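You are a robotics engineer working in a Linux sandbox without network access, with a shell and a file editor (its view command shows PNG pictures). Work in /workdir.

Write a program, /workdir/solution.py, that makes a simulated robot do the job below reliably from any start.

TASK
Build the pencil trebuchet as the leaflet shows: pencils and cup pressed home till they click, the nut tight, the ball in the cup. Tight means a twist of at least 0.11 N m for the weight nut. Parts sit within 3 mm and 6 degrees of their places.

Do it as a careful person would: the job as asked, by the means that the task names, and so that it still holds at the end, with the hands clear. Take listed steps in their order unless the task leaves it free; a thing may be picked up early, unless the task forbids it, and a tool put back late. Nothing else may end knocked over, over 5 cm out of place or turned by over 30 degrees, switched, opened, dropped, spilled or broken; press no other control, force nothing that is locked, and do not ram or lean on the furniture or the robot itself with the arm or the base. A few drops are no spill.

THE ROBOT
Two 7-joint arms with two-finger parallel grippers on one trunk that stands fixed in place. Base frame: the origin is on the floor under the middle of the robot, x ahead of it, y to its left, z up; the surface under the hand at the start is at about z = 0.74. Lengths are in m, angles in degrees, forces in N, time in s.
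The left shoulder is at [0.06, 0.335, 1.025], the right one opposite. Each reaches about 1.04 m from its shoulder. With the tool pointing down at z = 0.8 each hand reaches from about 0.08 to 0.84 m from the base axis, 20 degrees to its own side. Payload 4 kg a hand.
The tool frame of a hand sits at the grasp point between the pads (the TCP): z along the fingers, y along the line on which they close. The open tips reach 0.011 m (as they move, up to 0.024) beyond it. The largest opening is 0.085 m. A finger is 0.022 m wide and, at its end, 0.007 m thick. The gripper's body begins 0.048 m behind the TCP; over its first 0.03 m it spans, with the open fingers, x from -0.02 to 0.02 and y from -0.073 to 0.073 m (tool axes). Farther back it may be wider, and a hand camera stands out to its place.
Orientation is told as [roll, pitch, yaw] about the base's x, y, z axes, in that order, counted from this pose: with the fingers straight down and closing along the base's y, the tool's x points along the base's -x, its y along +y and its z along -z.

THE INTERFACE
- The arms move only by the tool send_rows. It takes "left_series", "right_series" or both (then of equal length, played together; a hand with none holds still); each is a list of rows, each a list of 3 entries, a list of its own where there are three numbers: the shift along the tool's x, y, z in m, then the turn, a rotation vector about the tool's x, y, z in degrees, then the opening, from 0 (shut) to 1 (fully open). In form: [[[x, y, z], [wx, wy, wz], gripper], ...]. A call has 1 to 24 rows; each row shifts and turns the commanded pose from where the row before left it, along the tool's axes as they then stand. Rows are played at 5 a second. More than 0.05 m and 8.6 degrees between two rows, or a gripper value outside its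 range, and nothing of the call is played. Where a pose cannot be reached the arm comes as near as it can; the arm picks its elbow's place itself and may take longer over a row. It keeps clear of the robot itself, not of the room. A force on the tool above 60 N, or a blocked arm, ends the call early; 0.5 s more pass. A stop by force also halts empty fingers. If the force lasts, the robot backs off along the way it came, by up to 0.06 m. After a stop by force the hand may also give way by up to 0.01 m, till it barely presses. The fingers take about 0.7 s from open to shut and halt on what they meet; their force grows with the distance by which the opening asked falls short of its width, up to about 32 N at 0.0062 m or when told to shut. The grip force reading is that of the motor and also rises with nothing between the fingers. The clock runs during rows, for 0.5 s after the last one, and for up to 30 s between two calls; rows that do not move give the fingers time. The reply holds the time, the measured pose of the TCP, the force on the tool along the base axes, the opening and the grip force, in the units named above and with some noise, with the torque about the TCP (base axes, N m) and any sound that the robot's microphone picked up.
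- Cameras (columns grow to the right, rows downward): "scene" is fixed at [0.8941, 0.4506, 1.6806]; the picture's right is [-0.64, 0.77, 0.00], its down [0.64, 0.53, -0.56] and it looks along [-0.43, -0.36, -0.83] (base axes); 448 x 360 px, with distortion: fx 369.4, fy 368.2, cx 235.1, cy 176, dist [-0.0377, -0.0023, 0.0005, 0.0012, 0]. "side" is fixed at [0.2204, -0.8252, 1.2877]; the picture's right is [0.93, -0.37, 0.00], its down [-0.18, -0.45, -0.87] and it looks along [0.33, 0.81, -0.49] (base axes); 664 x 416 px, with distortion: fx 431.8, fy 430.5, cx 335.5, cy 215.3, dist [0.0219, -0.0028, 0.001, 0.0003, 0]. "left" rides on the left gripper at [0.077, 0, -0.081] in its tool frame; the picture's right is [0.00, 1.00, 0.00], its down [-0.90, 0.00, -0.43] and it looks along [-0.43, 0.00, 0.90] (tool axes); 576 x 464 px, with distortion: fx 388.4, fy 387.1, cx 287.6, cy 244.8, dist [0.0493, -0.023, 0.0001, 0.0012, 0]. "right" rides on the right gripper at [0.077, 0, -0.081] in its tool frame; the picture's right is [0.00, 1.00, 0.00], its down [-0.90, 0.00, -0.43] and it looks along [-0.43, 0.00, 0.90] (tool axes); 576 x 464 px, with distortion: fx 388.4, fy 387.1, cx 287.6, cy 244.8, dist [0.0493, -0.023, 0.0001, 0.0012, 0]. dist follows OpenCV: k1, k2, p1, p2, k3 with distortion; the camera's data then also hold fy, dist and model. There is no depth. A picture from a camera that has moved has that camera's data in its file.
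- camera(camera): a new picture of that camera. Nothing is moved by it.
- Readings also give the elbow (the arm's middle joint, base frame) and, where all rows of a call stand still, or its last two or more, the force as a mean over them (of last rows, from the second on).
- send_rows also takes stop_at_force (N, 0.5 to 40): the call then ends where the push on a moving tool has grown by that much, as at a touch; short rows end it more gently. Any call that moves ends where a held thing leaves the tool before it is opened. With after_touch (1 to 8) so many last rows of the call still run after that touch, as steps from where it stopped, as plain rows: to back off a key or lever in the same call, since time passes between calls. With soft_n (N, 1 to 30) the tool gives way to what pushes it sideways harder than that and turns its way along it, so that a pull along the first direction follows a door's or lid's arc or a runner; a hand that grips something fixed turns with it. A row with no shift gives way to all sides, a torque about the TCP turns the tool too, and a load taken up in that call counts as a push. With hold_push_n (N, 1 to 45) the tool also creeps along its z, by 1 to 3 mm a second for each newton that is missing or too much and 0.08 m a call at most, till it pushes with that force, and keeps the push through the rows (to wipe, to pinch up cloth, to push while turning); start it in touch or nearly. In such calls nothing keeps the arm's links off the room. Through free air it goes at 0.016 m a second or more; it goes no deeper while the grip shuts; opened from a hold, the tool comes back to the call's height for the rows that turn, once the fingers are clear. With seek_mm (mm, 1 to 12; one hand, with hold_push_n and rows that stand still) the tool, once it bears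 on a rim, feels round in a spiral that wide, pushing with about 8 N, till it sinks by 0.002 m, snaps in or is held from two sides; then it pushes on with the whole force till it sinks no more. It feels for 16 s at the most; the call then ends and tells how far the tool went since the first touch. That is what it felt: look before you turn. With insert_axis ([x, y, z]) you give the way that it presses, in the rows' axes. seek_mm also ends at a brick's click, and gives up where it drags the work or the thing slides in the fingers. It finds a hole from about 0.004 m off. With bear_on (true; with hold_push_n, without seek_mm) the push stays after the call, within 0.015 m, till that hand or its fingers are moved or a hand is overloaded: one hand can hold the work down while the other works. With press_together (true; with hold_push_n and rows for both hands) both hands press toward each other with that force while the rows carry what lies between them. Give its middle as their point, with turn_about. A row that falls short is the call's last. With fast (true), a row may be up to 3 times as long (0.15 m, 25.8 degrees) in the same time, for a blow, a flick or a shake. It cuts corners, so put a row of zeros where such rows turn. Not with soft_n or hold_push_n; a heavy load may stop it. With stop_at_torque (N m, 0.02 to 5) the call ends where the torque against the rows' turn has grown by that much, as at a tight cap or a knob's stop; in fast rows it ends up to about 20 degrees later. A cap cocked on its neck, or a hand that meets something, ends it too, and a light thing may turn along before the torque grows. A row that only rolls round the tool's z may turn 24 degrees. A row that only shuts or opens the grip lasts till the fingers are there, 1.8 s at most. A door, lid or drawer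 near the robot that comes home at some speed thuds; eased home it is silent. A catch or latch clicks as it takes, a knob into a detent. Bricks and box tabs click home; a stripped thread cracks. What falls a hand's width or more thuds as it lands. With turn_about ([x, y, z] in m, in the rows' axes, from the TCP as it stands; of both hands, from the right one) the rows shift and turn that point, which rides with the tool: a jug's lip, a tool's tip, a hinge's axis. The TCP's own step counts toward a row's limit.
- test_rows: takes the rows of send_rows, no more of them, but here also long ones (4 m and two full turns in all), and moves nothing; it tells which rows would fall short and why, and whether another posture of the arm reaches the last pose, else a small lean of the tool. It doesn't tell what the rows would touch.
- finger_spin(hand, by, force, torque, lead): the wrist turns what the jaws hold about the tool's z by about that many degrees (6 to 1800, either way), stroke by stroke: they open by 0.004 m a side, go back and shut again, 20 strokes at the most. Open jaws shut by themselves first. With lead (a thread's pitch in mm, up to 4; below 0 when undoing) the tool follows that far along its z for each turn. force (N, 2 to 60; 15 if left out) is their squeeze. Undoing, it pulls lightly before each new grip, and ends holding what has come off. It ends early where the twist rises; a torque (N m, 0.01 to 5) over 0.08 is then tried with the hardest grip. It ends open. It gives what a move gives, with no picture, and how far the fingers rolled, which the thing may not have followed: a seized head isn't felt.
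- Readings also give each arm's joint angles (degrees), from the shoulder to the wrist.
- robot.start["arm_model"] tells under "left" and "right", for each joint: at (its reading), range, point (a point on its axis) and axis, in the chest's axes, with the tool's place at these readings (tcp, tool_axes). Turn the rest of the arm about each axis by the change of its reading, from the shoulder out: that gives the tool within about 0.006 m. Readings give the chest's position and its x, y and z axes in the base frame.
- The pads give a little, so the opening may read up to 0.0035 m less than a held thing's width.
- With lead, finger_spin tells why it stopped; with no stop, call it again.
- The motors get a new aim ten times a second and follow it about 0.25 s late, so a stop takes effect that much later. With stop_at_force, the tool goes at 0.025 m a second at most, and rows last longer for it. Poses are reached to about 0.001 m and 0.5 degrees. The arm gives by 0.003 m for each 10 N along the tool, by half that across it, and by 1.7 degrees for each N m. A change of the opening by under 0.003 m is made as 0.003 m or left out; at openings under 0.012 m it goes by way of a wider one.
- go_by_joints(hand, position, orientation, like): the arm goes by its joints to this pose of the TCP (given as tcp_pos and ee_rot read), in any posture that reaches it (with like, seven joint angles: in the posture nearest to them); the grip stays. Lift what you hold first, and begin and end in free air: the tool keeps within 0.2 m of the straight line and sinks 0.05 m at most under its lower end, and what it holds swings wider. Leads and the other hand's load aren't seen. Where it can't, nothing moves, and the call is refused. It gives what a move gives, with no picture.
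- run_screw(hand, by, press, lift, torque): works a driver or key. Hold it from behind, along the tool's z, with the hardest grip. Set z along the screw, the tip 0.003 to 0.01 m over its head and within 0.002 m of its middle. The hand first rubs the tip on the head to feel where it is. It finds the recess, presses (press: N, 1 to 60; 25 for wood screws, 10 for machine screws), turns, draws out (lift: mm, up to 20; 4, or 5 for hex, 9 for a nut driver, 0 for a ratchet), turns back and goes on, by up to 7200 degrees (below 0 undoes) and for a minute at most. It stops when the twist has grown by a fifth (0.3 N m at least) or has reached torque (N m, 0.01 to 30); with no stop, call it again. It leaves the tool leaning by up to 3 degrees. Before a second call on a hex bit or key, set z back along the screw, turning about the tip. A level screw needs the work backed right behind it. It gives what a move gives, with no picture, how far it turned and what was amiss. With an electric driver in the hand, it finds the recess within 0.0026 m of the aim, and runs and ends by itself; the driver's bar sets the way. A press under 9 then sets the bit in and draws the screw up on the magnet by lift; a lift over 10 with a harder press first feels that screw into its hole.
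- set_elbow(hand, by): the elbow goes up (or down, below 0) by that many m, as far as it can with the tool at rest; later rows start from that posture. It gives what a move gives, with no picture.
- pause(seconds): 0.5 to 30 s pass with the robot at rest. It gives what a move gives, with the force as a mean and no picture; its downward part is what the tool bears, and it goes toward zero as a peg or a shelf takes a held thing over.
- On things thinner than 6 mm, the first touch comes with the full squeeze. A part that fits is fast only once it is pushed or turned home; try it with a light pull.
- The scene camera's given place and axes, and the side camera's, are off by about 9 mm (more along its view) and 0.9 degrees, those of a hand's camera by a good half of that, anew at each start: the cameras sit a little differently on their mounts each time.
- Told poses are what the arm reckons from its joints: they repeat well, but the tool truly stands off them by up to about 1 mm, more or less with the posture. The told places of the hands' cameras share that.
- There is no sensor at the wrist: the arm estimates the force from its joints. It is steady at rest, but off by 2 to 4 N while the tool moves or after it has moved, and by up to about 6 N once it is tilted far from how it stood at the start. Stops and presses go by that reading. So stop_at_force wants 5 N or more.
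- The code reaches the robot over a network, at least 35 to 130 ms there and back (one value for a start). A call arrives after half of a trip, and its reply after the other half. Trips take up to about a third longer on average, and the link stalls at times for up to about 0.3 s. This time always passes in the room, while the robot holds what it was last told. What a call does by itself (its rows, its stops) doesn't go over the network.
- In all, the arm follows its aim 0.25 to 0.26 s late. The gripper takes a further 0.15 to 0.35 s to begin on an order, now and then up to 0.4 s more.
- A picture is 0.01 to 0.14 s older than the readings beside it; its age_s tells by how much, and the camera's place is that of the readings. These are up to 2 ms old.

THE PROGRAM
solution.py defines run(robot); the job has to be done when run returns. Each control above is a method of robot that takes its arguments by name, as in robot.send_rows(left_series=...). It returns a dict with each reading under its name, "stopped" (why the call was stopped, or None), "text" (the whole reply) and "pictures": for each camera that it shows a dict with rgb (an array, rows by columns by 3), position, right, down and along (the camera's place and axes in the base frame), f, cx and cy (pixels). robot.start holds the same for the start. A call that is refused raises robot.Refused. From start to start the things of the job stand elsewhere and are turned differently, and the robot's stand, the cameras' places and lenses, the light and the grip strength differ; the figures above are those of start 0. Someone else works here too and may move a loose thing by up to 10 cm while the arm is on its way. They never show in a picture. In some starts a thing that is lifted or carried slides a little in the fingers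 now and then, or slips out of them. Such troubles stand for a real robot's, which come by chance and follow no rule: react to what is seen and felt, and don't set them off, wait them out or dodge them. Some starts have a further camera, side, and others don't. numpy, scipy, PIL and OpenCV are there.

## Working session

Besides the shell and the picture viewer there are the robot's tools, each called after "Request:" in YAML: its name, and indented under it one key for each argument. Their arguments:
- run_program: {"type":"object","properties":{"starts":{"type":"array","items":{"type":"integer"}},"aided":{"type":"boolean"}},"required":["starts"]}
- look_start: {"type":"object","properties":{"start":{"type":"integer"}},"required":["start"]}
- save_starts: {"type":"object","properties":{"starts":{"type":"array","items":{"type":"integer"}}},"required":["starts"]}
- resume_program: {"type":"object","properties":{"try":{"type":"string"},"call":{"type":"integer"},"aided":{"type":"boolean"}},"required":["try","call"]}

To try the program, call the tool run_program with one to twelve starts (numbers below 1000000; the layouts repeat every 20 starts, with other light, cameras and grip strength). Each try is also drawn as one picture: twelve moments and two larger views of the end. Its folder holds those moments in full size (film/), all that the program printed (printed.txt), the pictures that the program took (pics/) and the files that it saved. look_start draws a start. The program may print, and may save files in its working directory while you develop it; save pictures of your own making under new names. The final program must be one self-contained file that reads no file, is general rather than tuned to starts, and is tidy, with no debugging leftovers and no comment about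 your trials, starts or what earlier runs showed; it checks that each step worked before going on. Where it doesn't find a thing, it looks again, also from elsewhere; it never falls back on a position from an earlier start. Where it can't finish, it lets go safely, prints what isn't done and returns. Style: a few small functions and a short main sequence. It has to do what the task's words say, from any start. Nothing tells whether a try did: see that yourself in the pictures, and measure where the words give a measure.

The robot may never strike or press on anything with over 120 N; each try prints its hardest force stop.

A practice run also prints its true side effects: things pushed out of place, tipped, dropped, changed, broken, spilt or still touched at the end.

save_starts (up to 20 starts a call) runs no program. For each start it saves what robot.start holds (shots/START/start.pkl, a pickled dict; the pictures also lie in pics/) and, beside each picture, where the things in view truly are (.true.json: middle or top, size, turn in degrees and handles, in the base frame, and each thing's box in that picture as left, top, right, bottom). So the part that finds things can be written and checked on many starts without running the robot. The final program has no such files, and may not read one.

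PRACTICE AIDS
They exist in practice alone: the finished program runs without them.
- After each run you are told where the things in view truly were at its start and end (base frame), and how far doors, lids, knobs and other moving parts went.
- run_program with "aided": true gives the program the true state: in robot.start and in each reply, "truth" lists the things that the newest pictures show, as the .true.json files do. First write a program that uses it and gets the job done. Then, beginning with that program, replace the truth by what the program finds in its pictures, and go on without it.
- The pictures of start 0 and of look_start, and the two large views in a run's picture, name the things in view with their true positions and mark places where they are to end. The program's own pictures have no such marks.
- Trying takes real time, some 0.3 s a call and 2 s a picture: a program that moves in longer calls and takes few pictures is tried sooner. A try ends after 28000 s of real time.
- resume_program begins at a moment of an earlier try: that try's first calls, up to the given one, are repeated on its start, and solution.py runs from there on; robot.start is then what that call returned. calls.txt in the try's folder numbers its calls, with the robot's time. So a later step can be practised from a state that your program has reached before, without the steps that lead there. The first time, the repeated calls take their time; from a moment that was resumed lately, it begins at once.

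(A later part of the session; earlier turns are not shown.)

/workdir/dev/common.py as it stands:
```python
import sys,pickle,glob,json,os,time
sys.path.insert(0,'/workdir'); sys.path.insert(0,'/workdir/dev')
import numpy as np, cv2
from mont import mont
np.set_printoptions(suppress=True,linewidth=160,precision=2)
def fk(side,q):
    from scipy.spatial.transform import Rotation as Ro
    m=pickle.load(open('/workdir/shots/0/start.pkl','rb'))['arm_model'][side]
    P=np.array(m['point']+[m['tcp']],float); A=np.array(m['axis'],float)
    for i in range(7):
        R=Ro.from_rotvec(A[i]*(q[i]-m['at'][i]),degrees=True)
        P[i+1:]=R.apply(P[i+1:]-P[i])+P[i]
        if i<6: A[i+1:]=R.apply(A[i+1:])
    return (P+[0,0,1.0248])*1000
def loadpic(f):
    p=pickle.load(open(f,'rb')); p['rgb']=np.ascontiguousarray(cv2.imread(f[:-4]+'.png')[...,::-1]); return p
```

```bash
cd /workdir; cat src/g_carry.py src/h_job.py; cat dev/hook.py dev/mk.py
```

```text
# ---------------------------------------------------------------- picking and carrying

NO = 50.0
FRAME = Shape([box(-35, 90, -55, 55, 0, 225), box(-165, -35, -15, 15, 0, 200)])
SQUEEZE = {'grip': 1.3, 'cup': 3.0, 'ball': 3.0}


def grasps(kind, tilts):
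    """Tool poses in a part's frame, each with the width that it holds and its cost."""
    return [(point @ turn(Y, tilt) @ DOWN @ at(z=bite - 7.8 * abs(np.sin(np.radians(2 * tilt))) - tip(width)),
             width, rank + abs(tilt) / 15 + width / 20)
            for point, width, bites in HOLDS[kind] for rank, bite in enumerate(bites) for tilt in tilts]


def stance_cost(hand, poses, width, heights, backs=(0,)):
    """What it costs to stand at each pose with the fingers round a width, and at some distances back from it."""
    strain, slant = hand.strain(poses), angle(poses[:, :3, 2], -Z)
    cost = 3 * strain + slant / 30 + NO * ((strain > 1) | (slant > 62))
    tips, body = envelope(round(width), ROOM)
    for points, low, margins in ((tips, 1.0, (2, 5)), (body, 4.0, (7, 14))):
        for back in backs:
            left = np.flatnonzero(cost < NO)
            placed = apply(poses[left].astype(np.float32), (points - back * Z).astype(np.float32))
            cost[left] += NO * (heights.gap(placed, margins[0]) < low) + 2 * (heights.gap(placed, margins[1]) < low) * (back == 0)
    return cost


def plan(hands, part, goals, tilts, heights):
    """The cheapest way to take a part to one of the goals: its cost, the hand, the grasp, its width and the goal."""
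    best = (NO, None, None, None, None)
    turns = SYMMETRY[part.kind]
    for grasp, width, cost in sorted(grasps(part.kind, tilts), key=lambda g: g[2]):
        for hand in hands:
            if cost < best[0]:
                taking = stance_cost(hand, combine(part.pose, turns, grasp), width, heights, (0, 20, 55))
                if cost + taking.min() < best[0]:
                    giving = stance_cost(hand, combine(goals, turns, grasp), width, heights)
                    option = (cost + taking.min() + giving.min(), hand, turns[taking.argmin()] @ grasp, width,
                              goals[giving.argmin() // len(turns)])
                    best = min(best, option, key=lambda o: o[0])
    return best


def sight(cell, view, part):
    """Corrects a loose part's pose from a close view. A part that seems to rest flat is taken to do so."""
    view.covers = [thing for thing in cell.things() if thing is not part and (thing.kind in FIXTURES or apart(thing.pose, part.pose) < 120)]
    seated = part.kind in ('pencil', 'prop', 'arm', 'brace') and part.pose[2, 2] > 0.999
    move, merit = locate(view, [part], [3, 3, 0.3, 0.1, 0.1, 3] if seated else [3, 3, 1, 3, 3, 4], 8)
    pose = move @ part.pose
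    up = pose[:3, np.argmax(abs(pose[2, :3]))]
    up = up * np.sign(up[2])
    if not seated and angle(up, Z) < 6:
        pose = shift(pose[:3, 3]) @ turn(unit(np.cross(up, Z)), angle(up, Z)) @ shift(-pose[:3, 3]) @ pose
        points = apply(pose, part.shape.points)
        gap = points[:, 2].min() - TABLE - np.array([0, 9, 22])
        if abs(gap).min() < 3:
            part.pose = at(z=-gap[abs(gap).argmin()]) @ pose
            move, merit = locate(view, [part], [2, 2, 0.1, 0.1, 0.1, 3], 2)
    if merit < 0.4 or view.colour_share(part.kind, move @ part.pose) < 0.3:
        raise Trouble(f'the {part.kind} is not where it was')
    part.pose = move @ part.pose


def pick(cell, hand, part, grasp, width):
    hand.opening = min(width + 30, 85)
    hand.travel(part.pose @ grasp @ at(z=-55), cell.room_for(hand))
    sight(cell, hand.look(), part)
    tool = part.pose @ grasp
    hand.opening = min(width + 2 * ROOM, 85)
    hand.settle(tool @ at(z=-35), way=-tool[:3, 2])
    if hand.move(shift(tool[:3, 2] * ((tool - hand.pose)[:3, 3] @ tool[:3, 2])) @ hand.aim, 4, stop_at_force=8):
        raise Trouble(f'the fingers met something on their way to the {part.kind}')
    hand.set_opening(max(width - SQUEEZE.get(part.kind, 8), 0))
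    if not -5 < hand.width - width < 2:
        raise Trouble(f'the fingers missed the {part.kind}')
    held = inv(hand.pose) @ part.pose
    hand.part, hand.held = part, at(y=-(held @ grasp)[1, 3]) @ held
    cell.loose.remove(part)


def check_hold(view, hand):
    """Corrects the held part's pose in the fingers."""
    move, merit = follow(view, hand.part, range(0, 13, 2), [0.3, 0.4, 1.5, 0.7, 3, 0.7], hand.pose)
    if merit < 0.3:
        raise Trouble(f'the {hand.part.kind} sits badly in the fingers')
    hand.part.pose = move @ hand.part.pose
    hand.held = inv(hand.pose) @ hand.part.pose


def carry(cell, hand, goal, height, aside=0):
    """Takes the held part to some height over the goal, and some way aside. Returns the goal, turned as the part is."""
    heights, goals = cell.room_for(hand), combine(goal, SYMMETRY[hand.part.kind])
    tools = goals @ inv(hand.held)
    cost = stance_cost(hand, tools, hand.width, heights) + abs(hand.posture(tools)[2] - hand.posture(hand.aim)[2]) / 150
    hand.travel(at(z=height) @ tools[cost.argmin()] @ at(y=aside), heights)
    return goals[cost.argmin()]


def lower(hand, height, force=6, step=2.4):
    """Lowers the held part to a height. Tells whether a touch ended that."""
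    return hand.move(at(z=height - hand.part.pose[2, 3]) @ hand.aim, step, stop_at_force=force)


def let_go(hand):
    part, hand.part = hand.part, None
    hand.set_opening(min(hand.width + 2 * ROOM + 2, 85))
    hand.move(hand.aim @ at(z=-45), 12)
    return part


def free_places(cell, part, rests, hands):
    """Poses in which a part could be left, on level ground between the trays' outer ends and handy for these hands."""
    heights, size = cell.heights(part, [Thing('frame', cell.fixtures['base'].pose, FRAME)]), int(part.shape.radius)
    spots = np.mean([tray.middle for tray in cell.things('left tray', 'right tray')], 0) + grid(140, 360, 20)
    spots[:, 2] = heights.under(spots)
    ring = heights.under(spots[:, None] + np.c_[circle() * (size + 6), np.zeros(24)])
    spots = spots[(spots[:, 2] < TABLE + 11) & (heights.under(spots, size + 16) < ring.min(1) + 1)]
    tools = shift(spots + 25 * Z) @ turn(Z, 180) @ DOWN
    cost = 4 * np.min([hand.strain(tools) for hand in hands], 0) + np.linalg.norm(spots - part.middle, axis=1) / 200
    cost += (heights.under(spots, size + 34) > TABLE + 23) + 2 * (heights.under(spots, 90) > TABLE + 70)
    rests = np.array([at(z=-apply(T, part.shape.points)[:, 2].min()) @ T for T in rests @ shift(-part.shape.middle)])
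    return [combine(shift(spot), rests) for spot in spots[np.argsort(cost)]]


def put_down(cell, hand, goal):
    goal = carry(cell, hand, goal, 25)
    lower(hand, goal[2, 3] + 1, step=4) or lower(hand, goal[2, 3] - 2, step=1.2)
    part = let_go(hand)
    part.pose = at(z=goal[2, 3] - part.pose[2, 3]) @ part.pose
    cell.loose.append(part)


def set_aside(cell, part, hands):
    """Moves a part to where these hands can take it well: upright if that can be done, else half way there."""
    heights, yaws = cell.heights(part), SAME[None] if len(SYMMETRY[part.kind]) > 8 else turn(Z, np.arange(0, 180, 30))
    for rests in (yaws, lying(X, [90], 45)):
        for goals in free_places(cell, part, rests, hands)[:24:2]:
            cost, hand, grasp, width, goal = plan(cell.hands, part, goals, range(-135, 136, 15), heights)
            if cost < NO:
                pick(cell, hand, part, grasp, width)
                return put_down(cell, hand, goal)
    raise Trouble(f'the {part.kind} cannot be reached')


# ---------------------------------------------------------------- the steps

def line_up(cell, hand, step):
    """Holds the part just over where it enters, true to the work as this camera sees it. Returns the part's place."""
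    turned = carry(cell, hand, place_of(cell, step, step.short), step.entry - step.short + step.hover, step.aside)
    view = hand.look()
    check_hold(view, hand)
    marks = cell.things(*step.marks)
    marks = [thing for thing in marks if thing not in cell.loose]
    view.covers = [hand.part] + [thing for thing in [cell.fixtures['base'], *cell.built] if thing not in marks]
    move, merit = locate(view, marks, [3, 3, 0.3, 0.1, 0.1, 0.7], 5)
    if merit < 0.35:
        raise Trouble(f'the place for the {step.kind} is not to be seen')
    for thing in [cell.fixtures['base'], *cell.built]:
        thing.pose = move @ thing.pose
    goal = move @ at(z=-step.short) @ turned
    hand.settle(at(z=step.entry + 2.5) @ goal @ inv(hand.held), hand.held[:3, 3])
    return goal


def set_down(cell, hand, step, goal):
    lower(hand, goal[2, 3] + 3, step=2.4 if step.entry < 25 else 3.5) or lower(hand, goal[2, 3] - 2.5, step=1.2)
    if hand.part.pose[2, 3] > goal[2, 3] + max(3.5, step.entry / 4):
        raise Trouble(f'the {step.kind} did not go in')


def slide_on(cell, hand, step, goal):
    if lower(hand, goal[2, 3] + step.short, 10, 4):
        raise Trouble(f'the {step.kind} did not go on')


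def press_home(cell, hand, step, goal):
    set_down(cell, hand, step, goal)
    for _ in range(12):
        if 'snap' in hand.said or 'click' in hand.said:
            return
        if hand.force[2] > 34:
            break
        hand.move(at(z=-2.4) @ hand.aim, 1.2)
    raise Trouble(f'the {step.kind} did not click')


def screw_on(cell, hand, step, goal):
    lower(hand, goal[2, 3] + step.entry - 6, step=1.2)
    for _ in range(8):
        reply = hand.read(hand.robot.finger_spin(hand=hand.name, by=1080, force=15, torque=0.15, lead=1.0))
        hand.aim, hand.opening = hand.pose, hand.width
        if 'twist' in reply['text']:
            return


def hold_down(cell, hand):
    """Bears on the nut, so that the throwing arm stays on its prop while the cup is pressed on."""
    heights, nut = cell.room_for(hand), cell.things('nut')[0]
    tools = combine(nut.pose @ at(z=13.7 + tip(10)), ROUND, DOWN)
    tool = tools[stance_cost(hand, at(z=8) @ tools, 10, heights).argmin()]
    hand.opening = 10.0
    hand.travel(at(z=25) @ tool, heights)
    hand.settle(at(z=7) @ tool)
    if not hand.move(at(z=-13) @ hand.aim, 1.2, stop_at_force=6):
        raise Trouble('the nut was not felt')
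    hand.busy = True
    hand.send([hand.aim] * 24, hold_push_n=42, bear_on=True)


def press_cup(cell, hand, step, goal):
    helper = cell.other(hand)
    hold_down(cell, helper)
    press_home(cell, hand, step, line_up(cell, hand, step))
    hand.set_opening(hand.width + 10)
    helper.aim, helper.busy = helper.pose, False
    helper.move(at(z=40) @ helper.aim, 4)


Step = namedtuple('Step', 'kind on place entry seat marks short hover aside', defaults=(0, 22, 0))
TOP = 159.5

STEPS = [
    *(Step('pencil', 'base', shift(hole) @ at(z=TOP - 175), 15.5, press_home, ['base'], hover=8, aside=14) for hole in HOLES),
    *(Step('grip', 'base', shift(hole) @ at(z=17), TOP, slide_on, ['pencil'], short=72) for hole in HOLES),
    *(Step('brace', 'base', at(x, 0, 39.5) @ turn(Z, 90), TOP - 34, slide_on, ['pencil'], short=30) for x in (24, -24)),
    *(Step('block', 'base', at(0, y, TOP - 18.3), 18.3, set_down, ['pencil']) for y in (42, -42)),
    Step('prop', 'base', SOCKET @ at(z=-7), 7, set_down, ['base']),
    Step('arm', 'base', at(z=170.6), 12, set_down, ['block', 'pencil']),
    *(Step('weight', 'arm', STUD @ at(z=13.8 + 9 * i), 44.6 - 9 * i, set_down, ['arm']) for i in range(3)),
    Step('nut', 'arm', STUD @ at(z=36.3), 17.6, screw_on, ['arm']),
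    Step('cup', 'arm', PEG @ at(z=2.6), 5.1, press_cup, ['arm']),
    Step('ball', 'cup', at(z=20), 12, slide_on, ['cup', 'arm'], short=6.5)]


def place_of(cell, step, height=0):
    return at(z=height) @ cell.things(step.on)[0].pose @ step.place


def fetch(cell, step):
    """Takes a part for the step, in a grasp in which it can be fitted. Returns the hand that holds it."""
    goal = place_of(cell, step, step.short)
    hands = [cell.left if goal[1, 3] > cell.things('arm')[0].pose[1, 3] else cell.right] if step.kind == 'cup' else cell.hands
    for _ in range(4):
        if not any(part.kind == step.kind for part in cell.loose):
            search(cell, step.kind, cell.lost_at)
        options = [(plan(hands, part, [goal], (0, -15, 15), cell.heights(part)), part) for part in cell.loose if part.kind == step.kind]
        (cost, hand, grasp, width, _), part = min(options, key=lambda option: option[0][0])
        if cost < NO:
            pick(cell, hand, part, grasp, width)
            return hand
        set_aside(cell, part, hands)
    raise Trouble(f'the {step.kind} cannot be taken')


def confirm(cell, hand, part, goal):
    """Checks by eye that a part which was let go sits in its place."""
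    view = hand.look()
    view.covers, part.pose = [cell.fixtures['base'], *cell.built], goal
    move, merit = locate(view, [part], [1, 1, 1, 0.3, 0.3, 0.7], 2)
    if merit < 0.35 or apart(move @ goal, goal) > 3:
        raise Trouble(f'the {part.kind} is not in its place')
    part.pose = move @ goal if part.kind == 'arm' else goal
    cell.built.append(part)


def do_step(cell, step):
    hand = fetch(cell, step)
    goal = line_up(cell, hand, step)
    step.seat(cell, hand, step, goal)
    confirm(cell, hand, let_go(hand), goal)


def run(robot):
    cv2.setNumThreads(1)
    cell = Cell(robot)
    survey(cell)
    for step in STEPS:
        do_step(cell, step)
    for hand in cell.hands:
        cell.park(hand)


# ======== development hooks
import pickle as _pk, json as _js, os as _os, time as _tm, traceback as _tb, re as _re
np.set_printoptions(suppress=True, precision=1, linewidth=200)
_log = open('log.txt', 'a', buffering=1); _st = {'n': 0, 'k': 0, 't': 0}
def LOG(*a): print(_re.sub(r'\[ ', '[', _re.sub(' +', ' ', ' '.join(map(str, [f"[{_st['n']}]", *a])))), file=_log)
class Spy:
    def __init__(s, robot): s._r = robot; s.start = robot.start; s.Refused = robot.Refused
    def __getattr__(s, name):
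        f = getattr(s._r, name)
        def call(**kw):
            _st['n'] += 1
            try: r = f(**kw)
            except Exception as e:
                LOG(name, 'REFUSED', e); raise
            if name == 'camera': return r
            hs = [h for h in ('left', 'right') if h + '_series' in kw or kw.get('hand') == h]
            _st['t'] = r.get('t', 0)
            extra = [l for l in r['text'].split('\n') if l.strip() and not _re.match(r'(t|left_[a-z_ ]+|right_[a-z_ ]+|chest [a-z]+):', l)]
            extra = [_re.sub('the commanded pose now.*|the force on the tool changed by as much as was asked', '', l) for l in extra if 'joints allow a turn' not in l]
            if name != 'pause' or kw['seconds'] != 0.5 or len(extra) > 0:
                LOG(name[:4], *[(f'{k[0]}{len(v)}' if 'series' in k else f'{k[-5:]}={v}') for k, v in kw.items()],
                *[f"{np.array(r[h + '_tcp_pos']) * 1000} r{np.array(r[h + '_ee_rot'])} F{np.array(r[h + '_ft_force'])} w{r[h + '_grip_width'] * 1000:.1f} g{r[h + '_grasp_force']} " + (f"q{np.round(r[h + '_joint angles']).astype(int)}" if len(kw.get(h + '_series', [])) > 12 and len(kw) == 1 else '') for h in hs], '|', ' / '.join(extra))
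            return r
        return call
def _save_view(view):
    if not hasattr(view, 'tag'):
        _st['k'] += 1; view.tag = f"{_st['n']:04d}_{view.hand.name[0]}"
        cv2.imwrite(f'v{view.tag}.png', view.rgb[..., ::-1]); h = view.hand
        _pk.dump(dict(f=view.f, centre=view.centre, size=view.size, tool=view.tool, hand=h.name, mount=h.mount, balance=h.balance, width=h.width, held=h.held if h.part else None, kind=h.part and h.part.kind), open(f'v{view.tag}.pkl', 'wb'))
_look = Hand.look
def _look2(self):
    v = _look(self); _save_view(v); return v
Hand.look = _look2
_locate = locate
def locate(view, things, spread, *a, **k):
    move, merit = _locate(view, things, spread, *a, **k); _note(view, things, move, merit, 'locate'); return move, merit
def _note(view, things, move, merit, what):
    mid = np.mean([t.middle for t in things], 0)
    LOG(what, view.tag, things[0].kind, len(things), 'merit %.2f' % merit, 'at', apply(move, mid), 'd', apply(move, mid) - mid, 'rot', rotvec(move))
    f = f'o{view.tag}.jpg'
    if not hasattr(view, 'im'): view.im = cv2.resize(view.rgb[..., ::-1], None, fx=2, fy=2, interpolation=cv2.INTER_CUBIC)
    for t in things:
        for p in (view.outline(t.shape, move @ t.pose)[1] + .5) * 2 - .5: cv2.circle(view.im, tuple(np.round(p * 16).astype(int)), 12, (255, 0, 255), -1, cv2.LINE_AA, 4)
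    cv2.imwrite(f, view.im)
_follow = follow
def follow(view, thing, drops, spread, axes=SAME):
    global locate
    keep, locate = locate, _locate
    try: move, merit = _follow(view, thing, drops, spread, axes)
    finally: locate = keep
    _note(view, [thing], move, merit, 'follow'); return move, merit
_init = Trouble.__init__
def _tinit(self, *a): LOG('TROUBLE', *a); _init(self, *a)
Trouble.__init__ = _tinit
def _dump(cell, name):
    rs = [h.robot for h in cell.hands]
    for h in cell.hands: h.robot = None
    def th(t): return (t.kind, t.pose)
    d = dict(n=_st['n'], hands=[{k: (th(v) if k == 'part' and v else v) for k, v in h.__dict__.items()} for h in cell.hands], fixtures=[th(t) for t in cell.fixtures.values()],
             loose=[th(t) for t in cell.loose], built=[th(t) for t in cell.built], other={k: v for k, v in cell.__dict__.items() if k not in ('hands', 'left', 'right', 'fixtures', 'loose', 'built')})
    _pk.dump(d, open(name, 'wb'))
    for h, r in zip(cell.hands, rs): h.robot = r
def _load(robot, name):
    d = _pk.load(open(name, 'rb')); cell = object.__new__(_Cell); cell.hands = []
    for hd in d['hands']:
        h = object.__new__(Hand); h.__dict__.update(hd); h.robot = robot; h.part = h.part and Thing(*h.part); cell.hands.append(h)
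    cell.hands = cell.left, cell.right = tuple(cell.hands); cell.__dict__.update(d['other'])
    cell.fixtures = {k: Thing(k, T) for k, T in d['fixtures']}; cell.loose = [Thing(*t) for t in d['loose']]; cell.built = [Thing(*t) for t in d['built']]
    _st['n'] = d['n']; return cell
_do_step, _run, _Cell, _ALL = do_step, run, Cell, list(STEPS)
def do_step(cell, step):
    i = [s is step for s in _ALL].index(True); _dump(cell, f'ck{i:02d}.pkl')
    _st['step'] = i; LOG(f'===== step {i} {step.kind} cpu {_tm.process_time():.0f}')
    if i == 0: LOG('loose', *[f'{t.kind} {t.middle} t{angle(t.pose[:3, 2], Z):.0f};' for t in cell.things()])
    _do_step(cell, step)
def run(robot):
    global Cell, survey, STEPS
    robot = Spy(robot)
    if _RESUME:
        Cell = lambda r: _load(r, _RESUME); survey = lambda c: None
        STEPS = _ALL[int(_RESUME[-6:-4]):]
    STEPS = [s for s in STEPS if [a is s for a in _ALL].index(True) < _UNTIL]
    _park = _Cell.park
    try:
        if _EXPERIMENT: exec(open(_EXPERIMENT).read(), globals()); experiment(Cell(robot))
        else: _run(robot)
    except Exception:
        LOG(_tb.format_exc()); print(_tb.format_exc().strip().split('\n')[-1])
    print(f"step {_st.get('step')} calls {_st['n']} t {_st['t']} cpu {_tm.process_time():.0f}")
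"""mk.py [final] [ck=path] [until=n] [exp=file]"""
import sys, glob, pickle
a = dict(x.split('=') if '=' in x else (x, 1) for x in sys.argv[1:])
src = ''.join(open(f).read() for f in sorted(glob.glob('/workdir/src/*.py')))
if 'final' not in a:
    ck = a.get('ck') and '/workdir/runs/' + a['ck'] + '.pkl'
    src += f"\n_RESUME, _UNTIL, _EXPERIMENT = {ck!r}, {int(a.get('until', 99))}, {a.get('exp') and '/workdir/dev/' + a['exp']!r}\n" + open('/workdir/dev/hook.py').read()
    if ck: print('call', pickle.load(open(ck, 'rb'))['n'])
open('/workdir/solution.py', 'w').write(src); compile(src, 'solution.py', 'exec'); print(len(src.splitlines()), 'lines')
```

```bash
cd /workdir; cat src/c_vision.py src/d_find.py; cat dev/off.py
```

```text
# ---------------------------------------------------------------- seeing

class View:
    """One picture of a hand camera, with its lens distortion taken out."""

    def __init__(self, picture, hand):
        self.f, self.centre = np.array([picture['f'], picture['fy']]), np.array([picture['cx'], picture['cy']])
        K = np.array([[self.f[0], 0, self.centre[0]], [0, self.f[1], self.centre[1]], [0, 0, 1]])
        self.size = np.array(picture['rgb'].shape[1::-1])
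        maps = cv2.initUndistortRectifyMap(K, np.array(picture['dist'], float), None, K, tuple(self.size), cv2.CV_32F)
        self.rgb = cv2.remap(np.array(picture['rgb'], np.uint8), *maps, cv2.INTER_CUBIC, borderMode=cv2.BORDER_REPLICATE)
        self.hand, self.tool = hand, hand.pose
        self.fingers, self.covers = Thing('hand', hand.pose, fingers(hand.width)), []

    @property
    def pose(self):
        return self.tool @ self.hand.mount

    def pixels(self, seen):
        return seen[..., :2] / np.maximum(seen[..., 2:], 1.0) * self.f + self.centre

    def project(self, points):
        return self.pixels(apply(inv(self.pose), points))

    def on_level(self, uv, z):
        T = self.pose
        rays = np.c_[(uv - self.centre) / self.f, np.ones(len(uv))] @ T[:3, :3].T
        return T[:3, 3] + rays * ((z - T[2, 3]) / rays[:, 2])[:, None]

    def shows(self, points):
        """Which of these points lie in the picture, with no finger or other cover before them."""
        uv = self.project(points)
        shown = ((uv > 9) & (uv < self.size - 10)).all(1)
        for cover in [self.fingers] + self.covers:
            M = inv(cover.pose)
            shown[shown] = ~cover.shape.hides(apply(M, points[shown]), (M @ self.pose)[:3, 3], 0.6)
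        return shown

    def outline(self, shape, T):
        """The edge points that a shape would show, their pixels and their normals in the picture."""
        edges = shape.contour((inv(T) @ self.pose)[:3, 3])
        edges = edges[self.shows(apply(T, edges[:, 0]))]
        uv = self.project(apply(T, edges[:, 0]))
        along = unit(self.project(apply(T, edges[:, 0] + 0.1 * edges[:, 1])) - uv)
        return edges[:, 0], uv, along[:, ::-1] * [1, -1]

    def match(self, shape, T, reach):
        """Looks across the outline for the picture's edges: points, found pixels, normals and weights."""
        points, uv, normals = self.outline(shape, T)
        if not len(points):
            return points, uv, normals, np.zeros(0)
        steps = np.arange(-reach - 2, reach + 2.1, 0.5)
        along = normals[:, None, ::-1] * [1, -1]
        line, image = uv[:, None] + steps[:, None] * normals[:, None], self.rgb.astype(np.float32)
        colour = sum(cv2.remap(image, (line + k * along).astype(np.float32), None, cv2.INTER_CUBIC) for k in (-1, 0, 1))
        colour = cv2.GaussianBlur(colour / 3, (7, 1), 1.3)
        slope = np.linalg.norm(colour[:, 2:] - colour[:, :-2], axis=2)
        before, here, after, steps = slope[:, :-2], slope[:, 1:-1], slope[:, 2:], steps[2:-2]
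        peak = (here >= before) & (here > after)
        best = np.arange(len(uv)), np.argmax(peak * np.sqrt(here) * np.exp(-0.5 * (steps / reach) ** 2), 1)
        a, b, c = before[best], here[best], after[best]
        offset = steps[best[1]] + 0.25 * np.clip((a - c) / (a - 2 * b + c - 1e-6), -1, 1)
        return points, uv + offset[:, None] * normals, normals, np.clip((b - 2) / 8, 0, 1) * peak[best]

    def coloured(self, kind):
        hue, saturation, value = cv2.split(cv2.cvtColor((self.rgb * self.hand.balance).astype(np.float32), cv2.COLOR_RGB2HSV))
        h0, h1, s0, s1 = COLOURS[kind]
        return ((hue - h0) % 360 <= h1 - h0) & (saturation >= s0 / 100) & (saturation <= s1 / 100) & (value > 30)

    def colour_share(self, kind, T):
        """Which share of a part's inside has its colour in the picture."""
        points = apply(T, np.vstack([s.corners * k + s.corners.mean(0) * (1 - k)
                                     for s in SHAPES[kind].solids[:2] for k in (0.4, 0.75)]))
        u, v = self.project(points[self.shows(points)]).round().astype(int).T
        return self.coloured(kind)[v, u].sum() / (len(u) + 1)

    @lru_cache(6)
    def grain(self, blur):
        """The picture's edges as complex numbers of twice their direction, so that their sign drops out."""
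        image = cv2.GaussianBlur(self.rgb.astype(np.float32), (0, 0), 0.6 + 0.3 * blur)
        g = cv2.Sobel(image, -1, 1, 0, scale=1 / 8) + 1j * cv2.Sobel(image, -1, 0, 1, scale=1 / 8)
        g = (g * g).sum(2)
        g = np.pad(g / (np.abs(g) + 25), 1)
        return cv2.GaussianBlur(g.real, (0, 0), 0.7 * blur) + 1j * cv2.GaussianBlur(g.imag, (0, 0), 0.7 * blur)

    def scan(self, blur, shape, T, offsets, count=60):
        """How well the outline meets the picture's edges when the shape is shifted by each offset."""
        edges = shape.contour((inv(T) @ self.pose)[:3, 3])
        edges = edges[np.linspace(0, len(edges) - 1, count).astype(int)]
        M = inv(self.pose)
        seen = apply(M @ T, edges[:, 0])
        along = unit(self.pixels(apply(M @ T, edges[:, 0] + edges[:, 1])) - self.pixels(seen)) @ [1, -1j]
        uv = self.pixels(seen.astype(np.float32) + (offsets @ M[:3, :3].T).astype(np.float32)[:, None])
        u, v = np.clip(uv + 1.5, 0, self.size + 1).astype(int).transpose(2, 0, 1)
        return -(self.grain(blur)[v, u] @ along ** 2).real / count


def grid(half_x, half_y, step):
    x, y = np.meshgrid(np.arange(-half_x, half_x + 0.1, step), np.arange(-half_y, half_y + 0.1, step))
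    return np.c_[x.ravel(), y.ravel(), np.zeros(x.size)]


def fit(model, spread, reaches=(6, 4, 3, 2, 2)):
    """Finds the values x, within about their spread, for which model(x), a list of (view, shape, pose),
    lies on the pictures' edges. Also tells which share of the outlines then meets an edge."""
    spread = np.array(spread, float)
    x, eye = np.zeros(len(spread)), np.eye(len(spread))
    for reach in reaches:
        matches = [view.match(shape, T, reach) for view, shape, T in model(x * spread)]
        weights = np.concatenate([m[3] for m in matches])

        def misfit(values):
            return np.concatenate([np.sum((view.project(apply(T, points)) - uv) * normals, 1)
                                   for (view, _, T), (points, uv, normals, _) in zip(model(values * spread), matches)])

        r = misfit(x)
        J = np.stack([(misfit(x + 1e-4 * e) - r) / 1e-4 for e in eye], 1)
        step = 0 * x
        for _ in range(6):
            w = 0.25 * weights / (1 + ((r + J @ step) / (0.3 * reach)) ** 2)
            step = -np.linalg.solve(J.T * w @ J + eye, J.T * w @ r + x)
        x += step
    return x * spread, np.sum(weights * np.exp(-(r + J @ step) ** 2)) / (len(r) + 5)


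def refine(views, shape, T, spread, reaches=(6, 4, 3, 2, 2)):
    """A better pose for a shape, with its spread given along and about the base axes, and the fit's merit."""
    def moved(x):
        return shift(T[:3, 3]) @ nudge(x) @ shift(-T[:3, 3]) @ T

    x, merit = fit(lambda x: [(view, shape, moved(x)) for view in views], spread, reaches)
    return moved(x), merit


def locate(view, things, spread, search=6, axes=SAME):
    """The small move that puts these things onto the picture, and its merit. The spread holds along the given axes."""
    pivot = shift(np.mean([thing.middle for thing in things], 0) - axes[:3, 3]) @ axes
    offsets = grid(search, search, max(0.5, search / 16)) @ axes[:3, :3].T
    scores = sum(view.scan(1, thing.shape, thing.pose, offsets) for thing in things) / len(things)
    start = shift(offsets[np.argmax(scores - 0.05 * (np.linalg.norm(offsets, axis=1) / search) ** 2)]) @ pivot

    def move(x):
        return start @ nudge(x) @ inv(pivot)

    x, merit = fit(lambda x: [(view, thing.shape, move(x) @ thing.pose) for thing in things], spread, (4, 3, 2, 2))
    return move(x), merit


def follow(view, thing, drops, spread, axes=SAME):
    """Like locate, for a thing that may also have slid down by one of the drops."""
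    found = []
    for drop in drops:
        move, merit = locate(view, [Thing(thing.kind, at(z=-drop) @ thing.pose)], spread, 1, axes)
        move = move @ at(z=-drop)
        off = apply(move, thing.middle) - thing.middle
        found.append((merit - 0.06 * np.linalg.norm(off[:2]) - 0.04 * (abs(off[2]) > 1.5), move, merit))
    return max(found, key=lambda f: f[0])[1:]


def dark_spots(view):
    grey = cv2.GaussianBlur(view.rgb.astype(np.float32).sum(2), (0, 0), 0.8)
    around = cv2.morphologyEx(grey, cv2.MORPH_CLOSE, np.ones((31, 31), np.uint8))
    _, _, stats, centres = cv2.connectedComponentsWithStats((grey < 0.6 * around).astype(np.uint8))
    w, h, area = stats[:, 2:].T
    return centres[(area > 12) & (area < 700) & (area > 0.55 * w * h) & (w < 2 * h) & (h < 2 * w)]


def tip(width):
    """How far the finger tips reach beyond the TCP."""
    return np.sqrt(57.15 ** 2 - (width / 2 - 5.5) ** 2) - 32.55


def fingers(width):
    w, t = width / 2, tip(width)
    parts = [(-11, 11, w, w + 7.5, t - 38, t), (-11, 11, w + 7, w + 14, t - 60, t - 5), (-17, 17, w + 2, 75, -70, t - 38)]
    return Shape([box(*part, side) for part in parts for side in turn(Z, [0, 180])])


def find_base(view):
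    """The base's pose from its four dark holes, or None."""
    spots = view.on_level(dark_spots(view), TABLE + 22)
    gaps = np.linalg.norm(spots[:, None] - spots, axis=2)
    best = (0.3, None)
    for a, b in zip(*np.nonzero(abs(gaps - 48) < 4)):
        T = shift(spots[a]) @ turn(Z, np.degrees(np.arctan2(*(spots[b] - spots[a])[1::-1]))) @ shift(-HOLES[0])
        if np.linalg.norm(apply(T, HOLES)[:, None] - spots, axis=2).min(1).max() < 7:
            T, merit = refine([view], SHAPES['base'], T, [4, 4, 8, 0.7, 0.7, 3], (4, 3, 2))
            socket = refine([view], Shape([], [rim(14.6, SOCKET)]), T, [1, 1, 1, 0.1, 0.1, 0.1], (3, 2))[1]
            best = max(best, (min(merit, socket), T), key=lambda found: found[0])
    return best[1]


def calibrate(hand, views, base):
    """Sets the hand's camera mount from views of the base's holes, and returns the base's pose."""
    sightings = []
    for view in views:
        spots = dark_spots(view)
        gaps = np.linalg.norm(apply(base, HOLES)[:, None] - view.on_level(spots, base[2, 3]), axis=2)
        if len(spots):
            sightings += [(view, HOLES[i] - Z, spots[gap.argmin()]) for i, gap in enumerate(gaps) if gap.min() < 22]
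    if len(sightings) < 14:
        raise Trouble("the base's holes were not seen well enough")
    mount, level = hand.mount, flat(base)

    def misfit(x):
        hand.mount, T = mount @ nudge(x[:6]), level @ nudge(np.r_[x[6:9], 0, 0, x[9]])
        return np.concatenate([view.project(apply(T, hole)) - uv for view, hole, uv in sightings] + [x[:6] / [20, 20, 20, 1.5, 1.5, 1.5]])

    x = least_squares(misfit, np.zeros(10), loss='soft_l1', f_scale=0.5).x
    wood = apply(base, grid(100, 60, 10))
    pixels = [view.rgb[v, u] for view in views for u, v in view.project(wood[view.shows(wood)]).astype(int)]
    hand.balance = np.array([210, 200, 165]) / np.median(pixels, 0)
    return level @ nudge(np.r_[x[6:9], 0, 0, x[9]])


def flat(T):
    """The pose, set level."""
    return shift(T[:3, 3]) @ turn(Z, np.degrees(np.arctan2(T[1, 0], T[0, 0])))


def find_fixture(views, shape, guess, half_x, half_y):
    """Searches round a guess for a tray or the leaflet."""
    middle = apply(guess, shape.middle * [1, 1, 0])
    views = sorted(views, key=lambda view: np.linalg.norm(view.project(middle) - view.centre))[:4]
    offsets, poses = grid(half_x, half_y, 5), guess @ turn(Z, np.arange(-30, 31, 2))
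    scores = sum(np.array([view.scan(3, shape, T, offsets) for T in poses]) for view in views)
    i, j = np.unravel_index(scores.argmax(), scores.shape)
    return refine(views, shape, shift(offsets[j]) @ poses[i], [4, 4, 1, 0.1, 0.1, 2], (8, 5, 3, 2))


class Heights:
    """The top of whatever stands on the table, on a 1 mm grid, widened by several margins."""
    CORNER, SIZE = np.array([100, -720]), (900, 1500)

    def __init__(self, things, wall):
        top = np.full(self.SIZE, TABLE, np.float32)
        top[:, int(wall - self.CORNER[1]):] = 2000
        for thing in things:
            for solid in thing.shape.solids:
                corners = apply(thing.pose, solid.corners)[:, :2] - self.CORNER
                (i0, j0), (i1, j1) = np.clip([corners.min(0), corners.max(0) + 2], 0, self.SIZE).astype(int)
                x, y = np.ogrid[i0:i1, j0:j1]
                a, b, c, d = (solid.planes @ inv(thing.pose)).T[:, :, None, None]
                z = -(a * (x + self.CORNER[0]) + b * (y + self.CORNER[1]) + d - 0.4) / np.where(abs(c) < 1e-6, 1e-6, c)
                high, low = np.where(c > -1e-6, z, 9e3).min(0), np.where(c > -1e-6, 0, z).max(0)
                top[i0:i1, j0:j1] = np.maximum(top[i0:i1, j0:j1], np.where(low <= high, high - 0.4, 0))
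        self.maps = {0: top}

    def under(self, points, margin=0):
        if margin not in self.maps:
            diamond = cv2.dilate(self.maps[0], cv2.getStructuringElement(cv2.MORPH_CROSS, (3, 3)), iterations=margin // 2)
            self.maps[margin] = cv2.dilate(diamond, None, iterations=margin - margin // 2)
        i, j = (np.clip(points[..., k] - self.CORNER[k] + 0.5, 0, self.SIZE[k] - 1).astype(int) for k in (0, 1))
        return self.maps[margin][i, j]

    def gap(self, points, margin):
        """The least height of the points over the map."""
        return (points[..., 2] - self.under(points, margin)).min(-1)


def clues(view, kind):
    """Pixels at which a part of this kind may be."""
    mask = view.coloured(kind).astype(np.uint8)
    if kind in ('weight', 'brace'):
        spots = dark_spots(view)
        u, v = spots.astype(int).T
        return spots[cv2.blur(255 * mask, (21, 21))[v, u] > 110]
    mask = cv2.morphologyEx(mask, cv2.MORPH_OPEN, np.ones((3, 3), np.uint8))
    _, _, stats, centres = cv2.connectedComponentsWithStats(mask)
    area = stats[1:, 4] * ((view.pose[2, 3] - TABLE) / view.f[0]) ** 2
    return centres[1:][(area > 100) & (area < 5000)]


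def recognise(views, kind, spot, heights):
    """The best pose for a part that rests near the spot, and its merit."""
    shape = SHAPES[kind]
    offsets = grid(6 + shape.radius / 2.5, 6 + shape.radius / 2.5, 1.5 + shape.radius / 80)
    found = []
    for rest in RESTS[kind]:
        T = rest @ shift(-shape.middle)
        T = at(*spot[:2], heights.under(spot) - apply(T, shape.points)[:, 2].min()) @ T
        scores = sum(view.scan(1.5, shape, T, offsets) for view in views)
        found.append((scores.max() + 0.04 * len(views) * (rest[2, 2] > 0.99), shift(offsets[scores.argmax()]) @ T))
    found.sort(key=lambda f: -f[0])
    fits = [refine(views, shape, T, [3, 3, 4, 7, 7, 5], (4, 3, 2, 2)) for _, T in found[:3]]
    T, merit = max(fits, key=lambda f: f[1])
    if kind in ('nut', 'cup'):
        middle = apply(T, shape.middle)
        pierced = any((np.linalg.norm(view.on_level(dark_spots(view), middle[2] + 6) - middle, axis=1) < 9).any() for view in views)
        merit *= 1.15 if pierced == (kind == 'nut') else 0.7
    return T, merit * min(1, 1.8 * max(view.colour_share(kind, T) for view in views))
from common import *
import types
def build(*names):
    m=types.ModuleType('S'); src=''.join(open(f'/workdir/src/{n}.py').read() for n in names)
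    open('/tmp/S_%d.py'%os.getpid(),'w').write(src); exec(compile(src,'/tmp/S_%d.py'%os.getpid(),'exec'),m.__dict__); return m
class FakeHand:
    def __init__(s,name,mount): s.name=name; s.mount=mount
def views(S,run,tag='',hands=None,mm=1):
    M=S.at(77,0,-81)@S.turn(S.Y,-25.4)@S.turn(S.Z,90)
    hands=hands or {n:FakeHand(n,M) for n in('left','right')}; V=[]
    for f in sorted(glob.glob(f'/workdir/runs/{run}/{tag}*.pkl')):
        if not os.path.exists(f[:-4]+'.png'): continue
        p=loadpic(f); h=hands[p['hand']]; h.pose=p['pose'].copy(); h.pose[:3,3]*=mm; h.width=p['width']*mm; v=S.View(p,h); v.name=os.path.basename(f)[:-4]; V.append(v)
    return V,hands
def draw(S,v,items,scale=2,crop=None,text=None):
    im=cv2.resize(v.rgb[...,::-1],None,fx=scale,fy=scale,interpolation=cv2.INTER_CUBIC); al=[]
    for sh,T,*name in items:
        _,uv,_=v.outline(sh,T); al.append(uv)
        for p in (uv+.5)*scale-.5: cv2.circle(im,tuple(np.round(p*16).astype(int)),10,(255,0,255),-1,cv2.LINE_AA,4)
        if name and len(uv): cv2.putText(im,name[0],tuple((uv.max(0)*scale).astype(int)),0,0.45,(0,0,255),1)
    if crop:
        al=np.concatenate(al); c=((al.min(0)+al.max(0))/2*scale).astype(int) if len(al) else np.array([0,0])
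        im=cv2.copyMakeBorder(im,crop,crop,crop,crop,0)[c[1]+crop//2:c[1]+crop//2+crop,c[0]+crop//2:c[0]+crop//2+crop].copy()
    if text: cv2.putText(im,text,(3,14),0,0.5,(0,255,255),1)
    return im
def truth(run): return pickle.load(open(f'/workdir/runs/{run}/truth.pkl','rb'))
def dims(S,name,build,d0,sets,ps=(3,3,1,.3,.3,2),ds=1.0,reaches=(8,6,4,3,2,2,2),crop=200,scale=3):
    """sets: list of (T, views); shared dimensions"""
    keys=list(d0); cache={}; n=len(sets)
    sets=[(S.refine(V,build(**d0),T,ps,reaches[:4])[0],V) for T,V in sets]
    def model(x):
        k=tuple(x[6*n:])
        if k not in cache: cache[k]=build(**{k:d0[k]+x[6*n+i] for i,k in enumerate(keys)})
        return [(v,cache[k],S.shift(T[:3,3])@S.nudge(x[6*j:6*j+6])@S.shift(-T[:3,3])@T) for j,(T,V) in enumerate(sets) for v in V]
    from scipy.spatial import cKDTree
    sg=np.array(list(ps)*n+list(np.broadcast_to(ds,len(keys))),float); x=np.zeros(len(sg)); E=np.eye(len(sg))
    for reach in list(reaches[2:])+[2,2]:
        M=[]
        for v,sh,T in model(x*sg):
            P,uv,nn,w=v.match(sh,T,reach); M.append((cKDTree(sh.edges[:,0]).query(P)[1],uv,nn,w,len(sh.edges)))
        w0=np.concatenate([m[3] for m in M])
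        def res(x): return np.concatenate([np.sum((v.project(S.apply(T,sh.edges[np.minimum(m[0],len(sh.edges)-1),0]))-m[1])*m[2],1) for (v,sh,T),m in zip(model(x*sg),M)])
        r=res(x); J=np.stack([(res(x+1e-5*e)-r)/1e-5 for e in E],1); J[:,np.abs(J).max(0)>1e3]=0; dx=0*x
        for _ in range(6):
            w=.25*w0/(1+((r+J@dx)/(.3*reach))**2); dx=-np.linalg.solve(J.T*w@J+E,J.T*w@r+x)
        x+=dx
    q=np.mean(w0*np.exp(-(r+J@dx)**2)); x=x*sg
    print(name,'q',round(q,2),{k:round(float(d0[k]+x[6*n+i]),1) for i,k in enumerate(keys)},[(T[:3,3]+x[6*j:6*j+3]).round(1).tolist() for j,(T,V) in enumerate(sets)][:3])
    return [draw(S,v,[(sh,T)],scale,crop) for v,sh,T in model(x)]
def calviews(S,s,tag=''):
    M,W=pickle.load(open('/workdir/dev/fix.pkl','rb'))[s]
    return views(S,f'011_start{s}',tag,{n:FakeHand(n,m) for n,m in M.items()})[0],W
def allsrc(): return build(*[os.path.basename(f)[:-3] for f in sorted(glob.glob('/workdir/src/*.py'))])
def vload(S,run,tag):
    f=glob.glob(f'/workdir/runs/{run}/v{int(tag):04d}_?.pkl')[0]; d=pickle.load(open(f,'rb'))
    v=object.__new__(S.View); v.rgb=np.ascontiguousarray(cv2.imread(f[:-4]+'.png')[...,::-1]); v.f,v.centre,v.size,v.tool=d['f'],d['centre'],d['size'],d['tool']
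    v.hand=FakeHand(d['hand'],d['mount']); v.hand.balance=d['balance']; v.hand.pose=d['tool']; v.fingers=S.Thing('hand',d['tool'],S.fingers(d['width'])); v.covers=[]; v.name=str(tag); v.part=None
    if d['kind']: v.part=S.Thing(d['kind'],d['tool']@d['held']); v.covers=[v.part]
    return v
def ck(S,run,i):
    d=pickle.load(open(f'/workdir/runs/{run}/ck{i:02d}.pkl','rb'))
    return {k:S.Thing(k,T) for k,T in d['fixtures']},[S.Thing(*t) for t in d['loose']],[S.Thing(*t) for t in d['built']]
```

```bash
cd /workdir/runs; for r in 018_start40 018_start25 018_start27; do echo "#### $r"; grep -E "=====" $r/log.txt | tr '\n' ' '; echo; tail -n 32 $r/log.txt | cut -c1-250 | grep -v -E "^ +(File|\^|_|hand|do|return|self|else|raise|step|goal|if|pick)" ; done
```

```text
#### 018_start40
[90] ===== step 0 pencil cpu 32 [114] ===== step 1 pencil cpu 33 [137] ===== step 2 pencil cpu 34 [157] ===== step 3 pencil cpu 35 [181] ===== step 4 grip cpu 36 [200] ===== step 5 grip cpu 37 [219] ===== step 6 grip cpu 38 [240] ===== step 7 grip cpu 39 
[244] locate 0244_l grip 1 merit 0.74 at [316.4 202.2 757. ] d [0.6 0.1 -0. ] rot [0. 0. -0.]
[245] send l5 [329.3 207.3 822.5] r[-0.1 -15.2 -165.1] F[0.3 0.4 1.2] w23.6 g0.0 | 
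[246] send l4 [331.1 204.8 822.1] r[-0.1 -15.2 -165.1] F[0.1 2.1 1.3] w23.6 g0.2 | 
[247] send l4 [330. 205.9 821.5] r[-0.1 -15.2 -165.1] F[0. -0.3 0.7] w23.6 g0.1 | 
[248] send l9 force=8 [320.7 203.7 787.5] r[-0.1 -15.2 -165.1] F[-1.1 -1.1 3.2] w23.6 g0.1 | 
[249] send l1 [320.7 203.7 787.5] r[-0.1 -15.2 -165.1] F[-1.1 -1.1 3.1] w16.8 g0.1 | stopped in row 1 (left hand): the held thing left the tool; the commanded pose is now the measured one
[249] TROUBLE a part slipped out of the fingers
[249] Traceback (most recent call last):
 ~~~~^^^^^^^
 ~~~~~~~^^^^^^^^^^^^
 ~~~~~~~~^^^^^^^^^^^^
 ~~~~^^^^^^^^^^^^^^^^^^^^^^^^^^^^^^^^
 ~~~~~~~~~~~~~~~~^^^^^^^^^^^^^^^^^^^^^^^^^^^^^^^^^^^^^^^^^^^
 ~~~~~~~~~^^^^^^^^^^^^
<run_path>.Trouble: a part slipped out of the fingers

#### 018_start25
[90] ===== step 0 pencil cpu 31 [113] ===== step 1 pencil cpu 32 [137] ===== step 2 pencil cpu 33 
[138] send l16 [512.7 375.4 971. ] r[-0.2 -0.1 -150.1] F[-0.4 -0.5 1. ] w36.9 g0.0 q[2 24 12 91 -5 66 -20] | 
[140] locate 0140_l pencil 1 merit 0.79 at [513.6 373.5 837.1] d [-0.9 -0.3 0. ] rot [-0. -0. 0.]
[141] send l5 [511.5 374.7 951.3] r[-0.2 -0.1 -150.1] F[-0.6 0. 2. ] w14.9 g0.1 | 
[142] send l4 [513.8 373.5 950.9] r[-0.3 -0.1 -150.1] F[0. 0.3 1.5] w14.9 g0.0 | 
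[143] send l9 force=8 [514. 373.8 917.2] r[-0.3 -0.1 -150.1] F[0. 0.3 2. ] w14.9 g0.0 | 
[144] send l1 [514. 373.7 917.3] r[-0.2 -0.1 -150.1] F[0.1 0.3 2.2] w7.2 g45.3 | 
[145] send l24 [499.6 339.1 956. ] r[-0.1 0.1 -154.6] F[-0.1 0.4 1. ] w0.0 g35.9 q[6 23 10 96 -4 62 -20] | stopped in row 5 (left hand): the held thing left the tool; the commanded pose is now the measured one
[145] TROUBLE a part slipped out of the fingers
[145] Traceback (most recent call last):
 ~~~~^^^^^^^
 ~~~~~~~^^^^^^^^^^^^
 ~~~~~~~~^^^^^^^^^^^^
 turned = carry(cell, hand, place_of(cell, step, step.short), step.entry - step.short + step.hover, step.aside)
 ~~~~~~~~~~~^^^^^^^^^^^^^^^^^^^^^^^^^^^^^^^^^^^^^^^^^^^^^^^^^^^^^^^^^^^^
 ~~~~~~~~~^^^^^^
<run_path>.Trouble: a part slipped out of the fingers

#### 018_start27
[89] ===== step 0 pencil cpu 32 [114] ===== step 1 pencil cpu 33 [137] ===== step 2 pencil cpu 34 [159] ===== step 3 pencil cpu 35 [185] ===== step 4 grip cpu 36 [204] ===== step 5 grip cpu 37 [224] ===== step 6 grip cpu 38 [245] ===== step 7 grip cpu 39 
[234] send l20 [519.5 1.4 989.4] r[0.2 -14.9 -89.9] F[-1.5 0.7 0.5] w15.4 g2.1 q[36 32 13 76 -22 68 -108] | 
[236] follow 0236_l grip 1 merit 0.60 at [519.6 -3.2 958.4] d [-0.2 0. 0.5] rot [-1.5 0.3 -0. ]
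[236] locate 0236_l pencil 4 merit 0.70 at [565.1 23. 833.8] d [-0.3 0.6 0.1] rot [0.1 -0. -0.1]
[237] send l5 [520. 1.6 969. ] r[0.5 -13.4 -90. ] F[-0.9 -0.1 -0.7] w15.4 g1.3 | 
[238] send l4 [523.1 2.1 972.9] r[0.5 -13.4 -90. ] F[0.2 0.2 0.2] w15.4 g2.1 | 
[239] send l4 [522.9 3.9 972. ] r[0.4 -13.4 -90. ] F[0.1 -1.7 2.3] w15.4 g2.2 | 
[240] send l4 [523.4 2.7 972.2] r[0.5 -13.4 -90. ] F[-1.1 -0.2 1.5] w15.4 g1.8 | 
[241] send l23 force=10 [523.7 3.1 882.4] r[0.4 -13.4 -89.9] F[-1.2 0.1 -0.7] w15.7 g3.0 | 
[242] send l1 [523.7 3.1 882.4] r[0.4 -13.4 -90. ] F[-0.9 0.2 -0.8] w25.6 g0.1 | 
[243] send l4 [524. 13.8 926.1] r[0.5 -13.4 -89.9] F[-0.1 -1.1 0.3] w25.6 g0.0 | 
[245] locate 0245_l grip 1 merit 0.74 at [523.3 -1. 779.2] d [0.2 -0. 0. ] rot [0. -0. 0.]
[245] ===== step 7 grip cpu 39
[245] TROUBLE the grip cannot be reached
[245] Traceback (most recent call last):
 ~~~~^^^^^^^
 ~~~~~~~^^^^^^^^^^^^
 ~~~~~~~~^^^^^^^^^^^^
 set_aside(cell, part, hands)
 ~~~~~~~~~^^^^^^^^^^^^^^^^^^^
<run_path>.Trouble: the grip cannot be reached
```

```bash
cd /workdir/runs; ls 017_start20 | grep -v -E "^[vo][0-9]"; tail -n 45 017_start20/log.txt | cut -c1-220 | grep -v -E "^ +(File|\^|~|_|hand|do|return|self|else|raise|step|goal|if|pick)"; ls 018_start25 018_start25/film | grep -v -E "^[vo][0-9]"
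```

```text
calls.txt
ck08.pkl
ck09.pkl
ck10.pkl
ck11.pkl
ck12.pkl
ck13.pkl
ck14.pkl
ck15.pkl
ck16.pkl
film
film.png
log.txt
pics
printed.txt
solution.py
[434] send l5 [523. -30. 1017.1] r[-0.7 1.6 31. ] F[0.2 0.3 1.7] w34.0 g34.8 | 
[435] send l4 [523.6 -28.6 1015.7] r[-0.7 1.6 31. ] F[0. 0.5 0.3] w34.0 g35.5 | 
[436] send l4 [523. -29.3 1014.5] r[-0.7 1.6 31. ] F[0.6 1. 1.5] w34.0 g35.6 | 
[437] send l4 [523.4 -28.6 1015.5] r[-0.7 1.6 31. ] F[0.2 0.3 1.4] w34.0 g35.3 | 
[438] send l18 force=6 [525.2 -28.5 975.9] r[-0.8 1.4 31. ] F[-1. 0.7 6.2] w34.0 g35.5 | 
[439] send l1 [525.2 -28.5 976. ] r[-0.8 1.4 31. ] F[-0.7 0.5 1.6] w44.7 g0.1 | 
[440] send l4 [524.8 -27.6 1017.4] r[-0.5 1.5 31. ] F[-0.7 0.1 -0.2] w44.7 g0.0 | 
[442] locate 0442_l weight 1 merit 0.56 at [523.6 -29.4 955.7] d [-1.6 -0.4 0.8] rot [0. -0.1 0. ]
[442] ===== step 16 cpu 8
[443] send l24 [241.9 389.7 1099.2] r[0.1 0.6 99.8] F[0.6 -0.6 0.6] w44.7 g0.1 q[52 -29 38 111 17 92 63] | 
[444] send l1 [241.8 389.8 1099.3] r[0.2 0.5 99.8] F[0.6 -0.6 0.7] w44.7 g0.0 | 
[445] send r16 [404.1 -403.6 817.7] r[0.3 -1.7 -149.8] F[-0.4 0. 1. ] w64.0 g0.0 q[132 -37 132 123 44 42 0] | 
[447] locate 0447_r weight 1 merit 0.77 at [403.1 -406.7 745.2] d [1. -0. -0.3] rot [1.3 -1.1 0.1]
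[447] locate 0447_r weight 1 merit 0.77 at [402.8 -406.9 744.5] d [-0.3 -0.2 0. ] rot [-0. 0. 0.1]
[448] send r5 [402.6 -406.1 796.7] r[-0.5 0. -149.7] F[-0.1 0.3 0.5] w42.0 g0.0 | 
[449] send r5 [402.9 -406.8 801.1] r[-0.5 0. -149.8] F[-0.4 0.4 0.3] w42.0 g0.1 | 
[450] send r9 force=8 [402. -406.2 765. ] r[-0.6 0. -149.8] F[0.3 0. -0.2] w42.0 g0.0 | 
[451] send r1 [402. -406.2 765.3] r[-0.5 -0.1 -149.8] F[0.1 0. -0.1] w32.5 g35.4 | 
[452] set_ hand=right by=0.1 [402.1 -406.3 765.3] r[-0.5 -0.1 -149.8] F[0.4 1. -0.5] w32.5 g35.2 | right hand out of reach, approached as far as the arm can: row 1
[453] set_ hand=right by=0.1 [402.1 -406.3 765.3] r[-0.5 -0.1 -149.7] F[0.6 0.8 -0.5] w32.5 g34.8 | right hand out of reach, approached as far as the arm can: row 1
[453] TROUBLE the right arm has no way to where it should go
[453] Traceback (most recent call last):
<run_path>.Trouble: the right arm has no way to where it should go

018_start25:
calls.txt
ck00.pkl
ck01.pkl
ck02.pkl
film
film.png
log.txt
pics
printed.txt
solution.py

018_start25/film:
00_0s.png
01_18s.png
02_33s.png
03_52s.png
04_70s.png
05_82s.png
06_99s.png
07_115s.png
08_136s.png
09_186s.png
10_211s.png
11_243s.png
```

```bash
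cd /workdir; python3 dev/mk.py
```

```text
1245 lines
```

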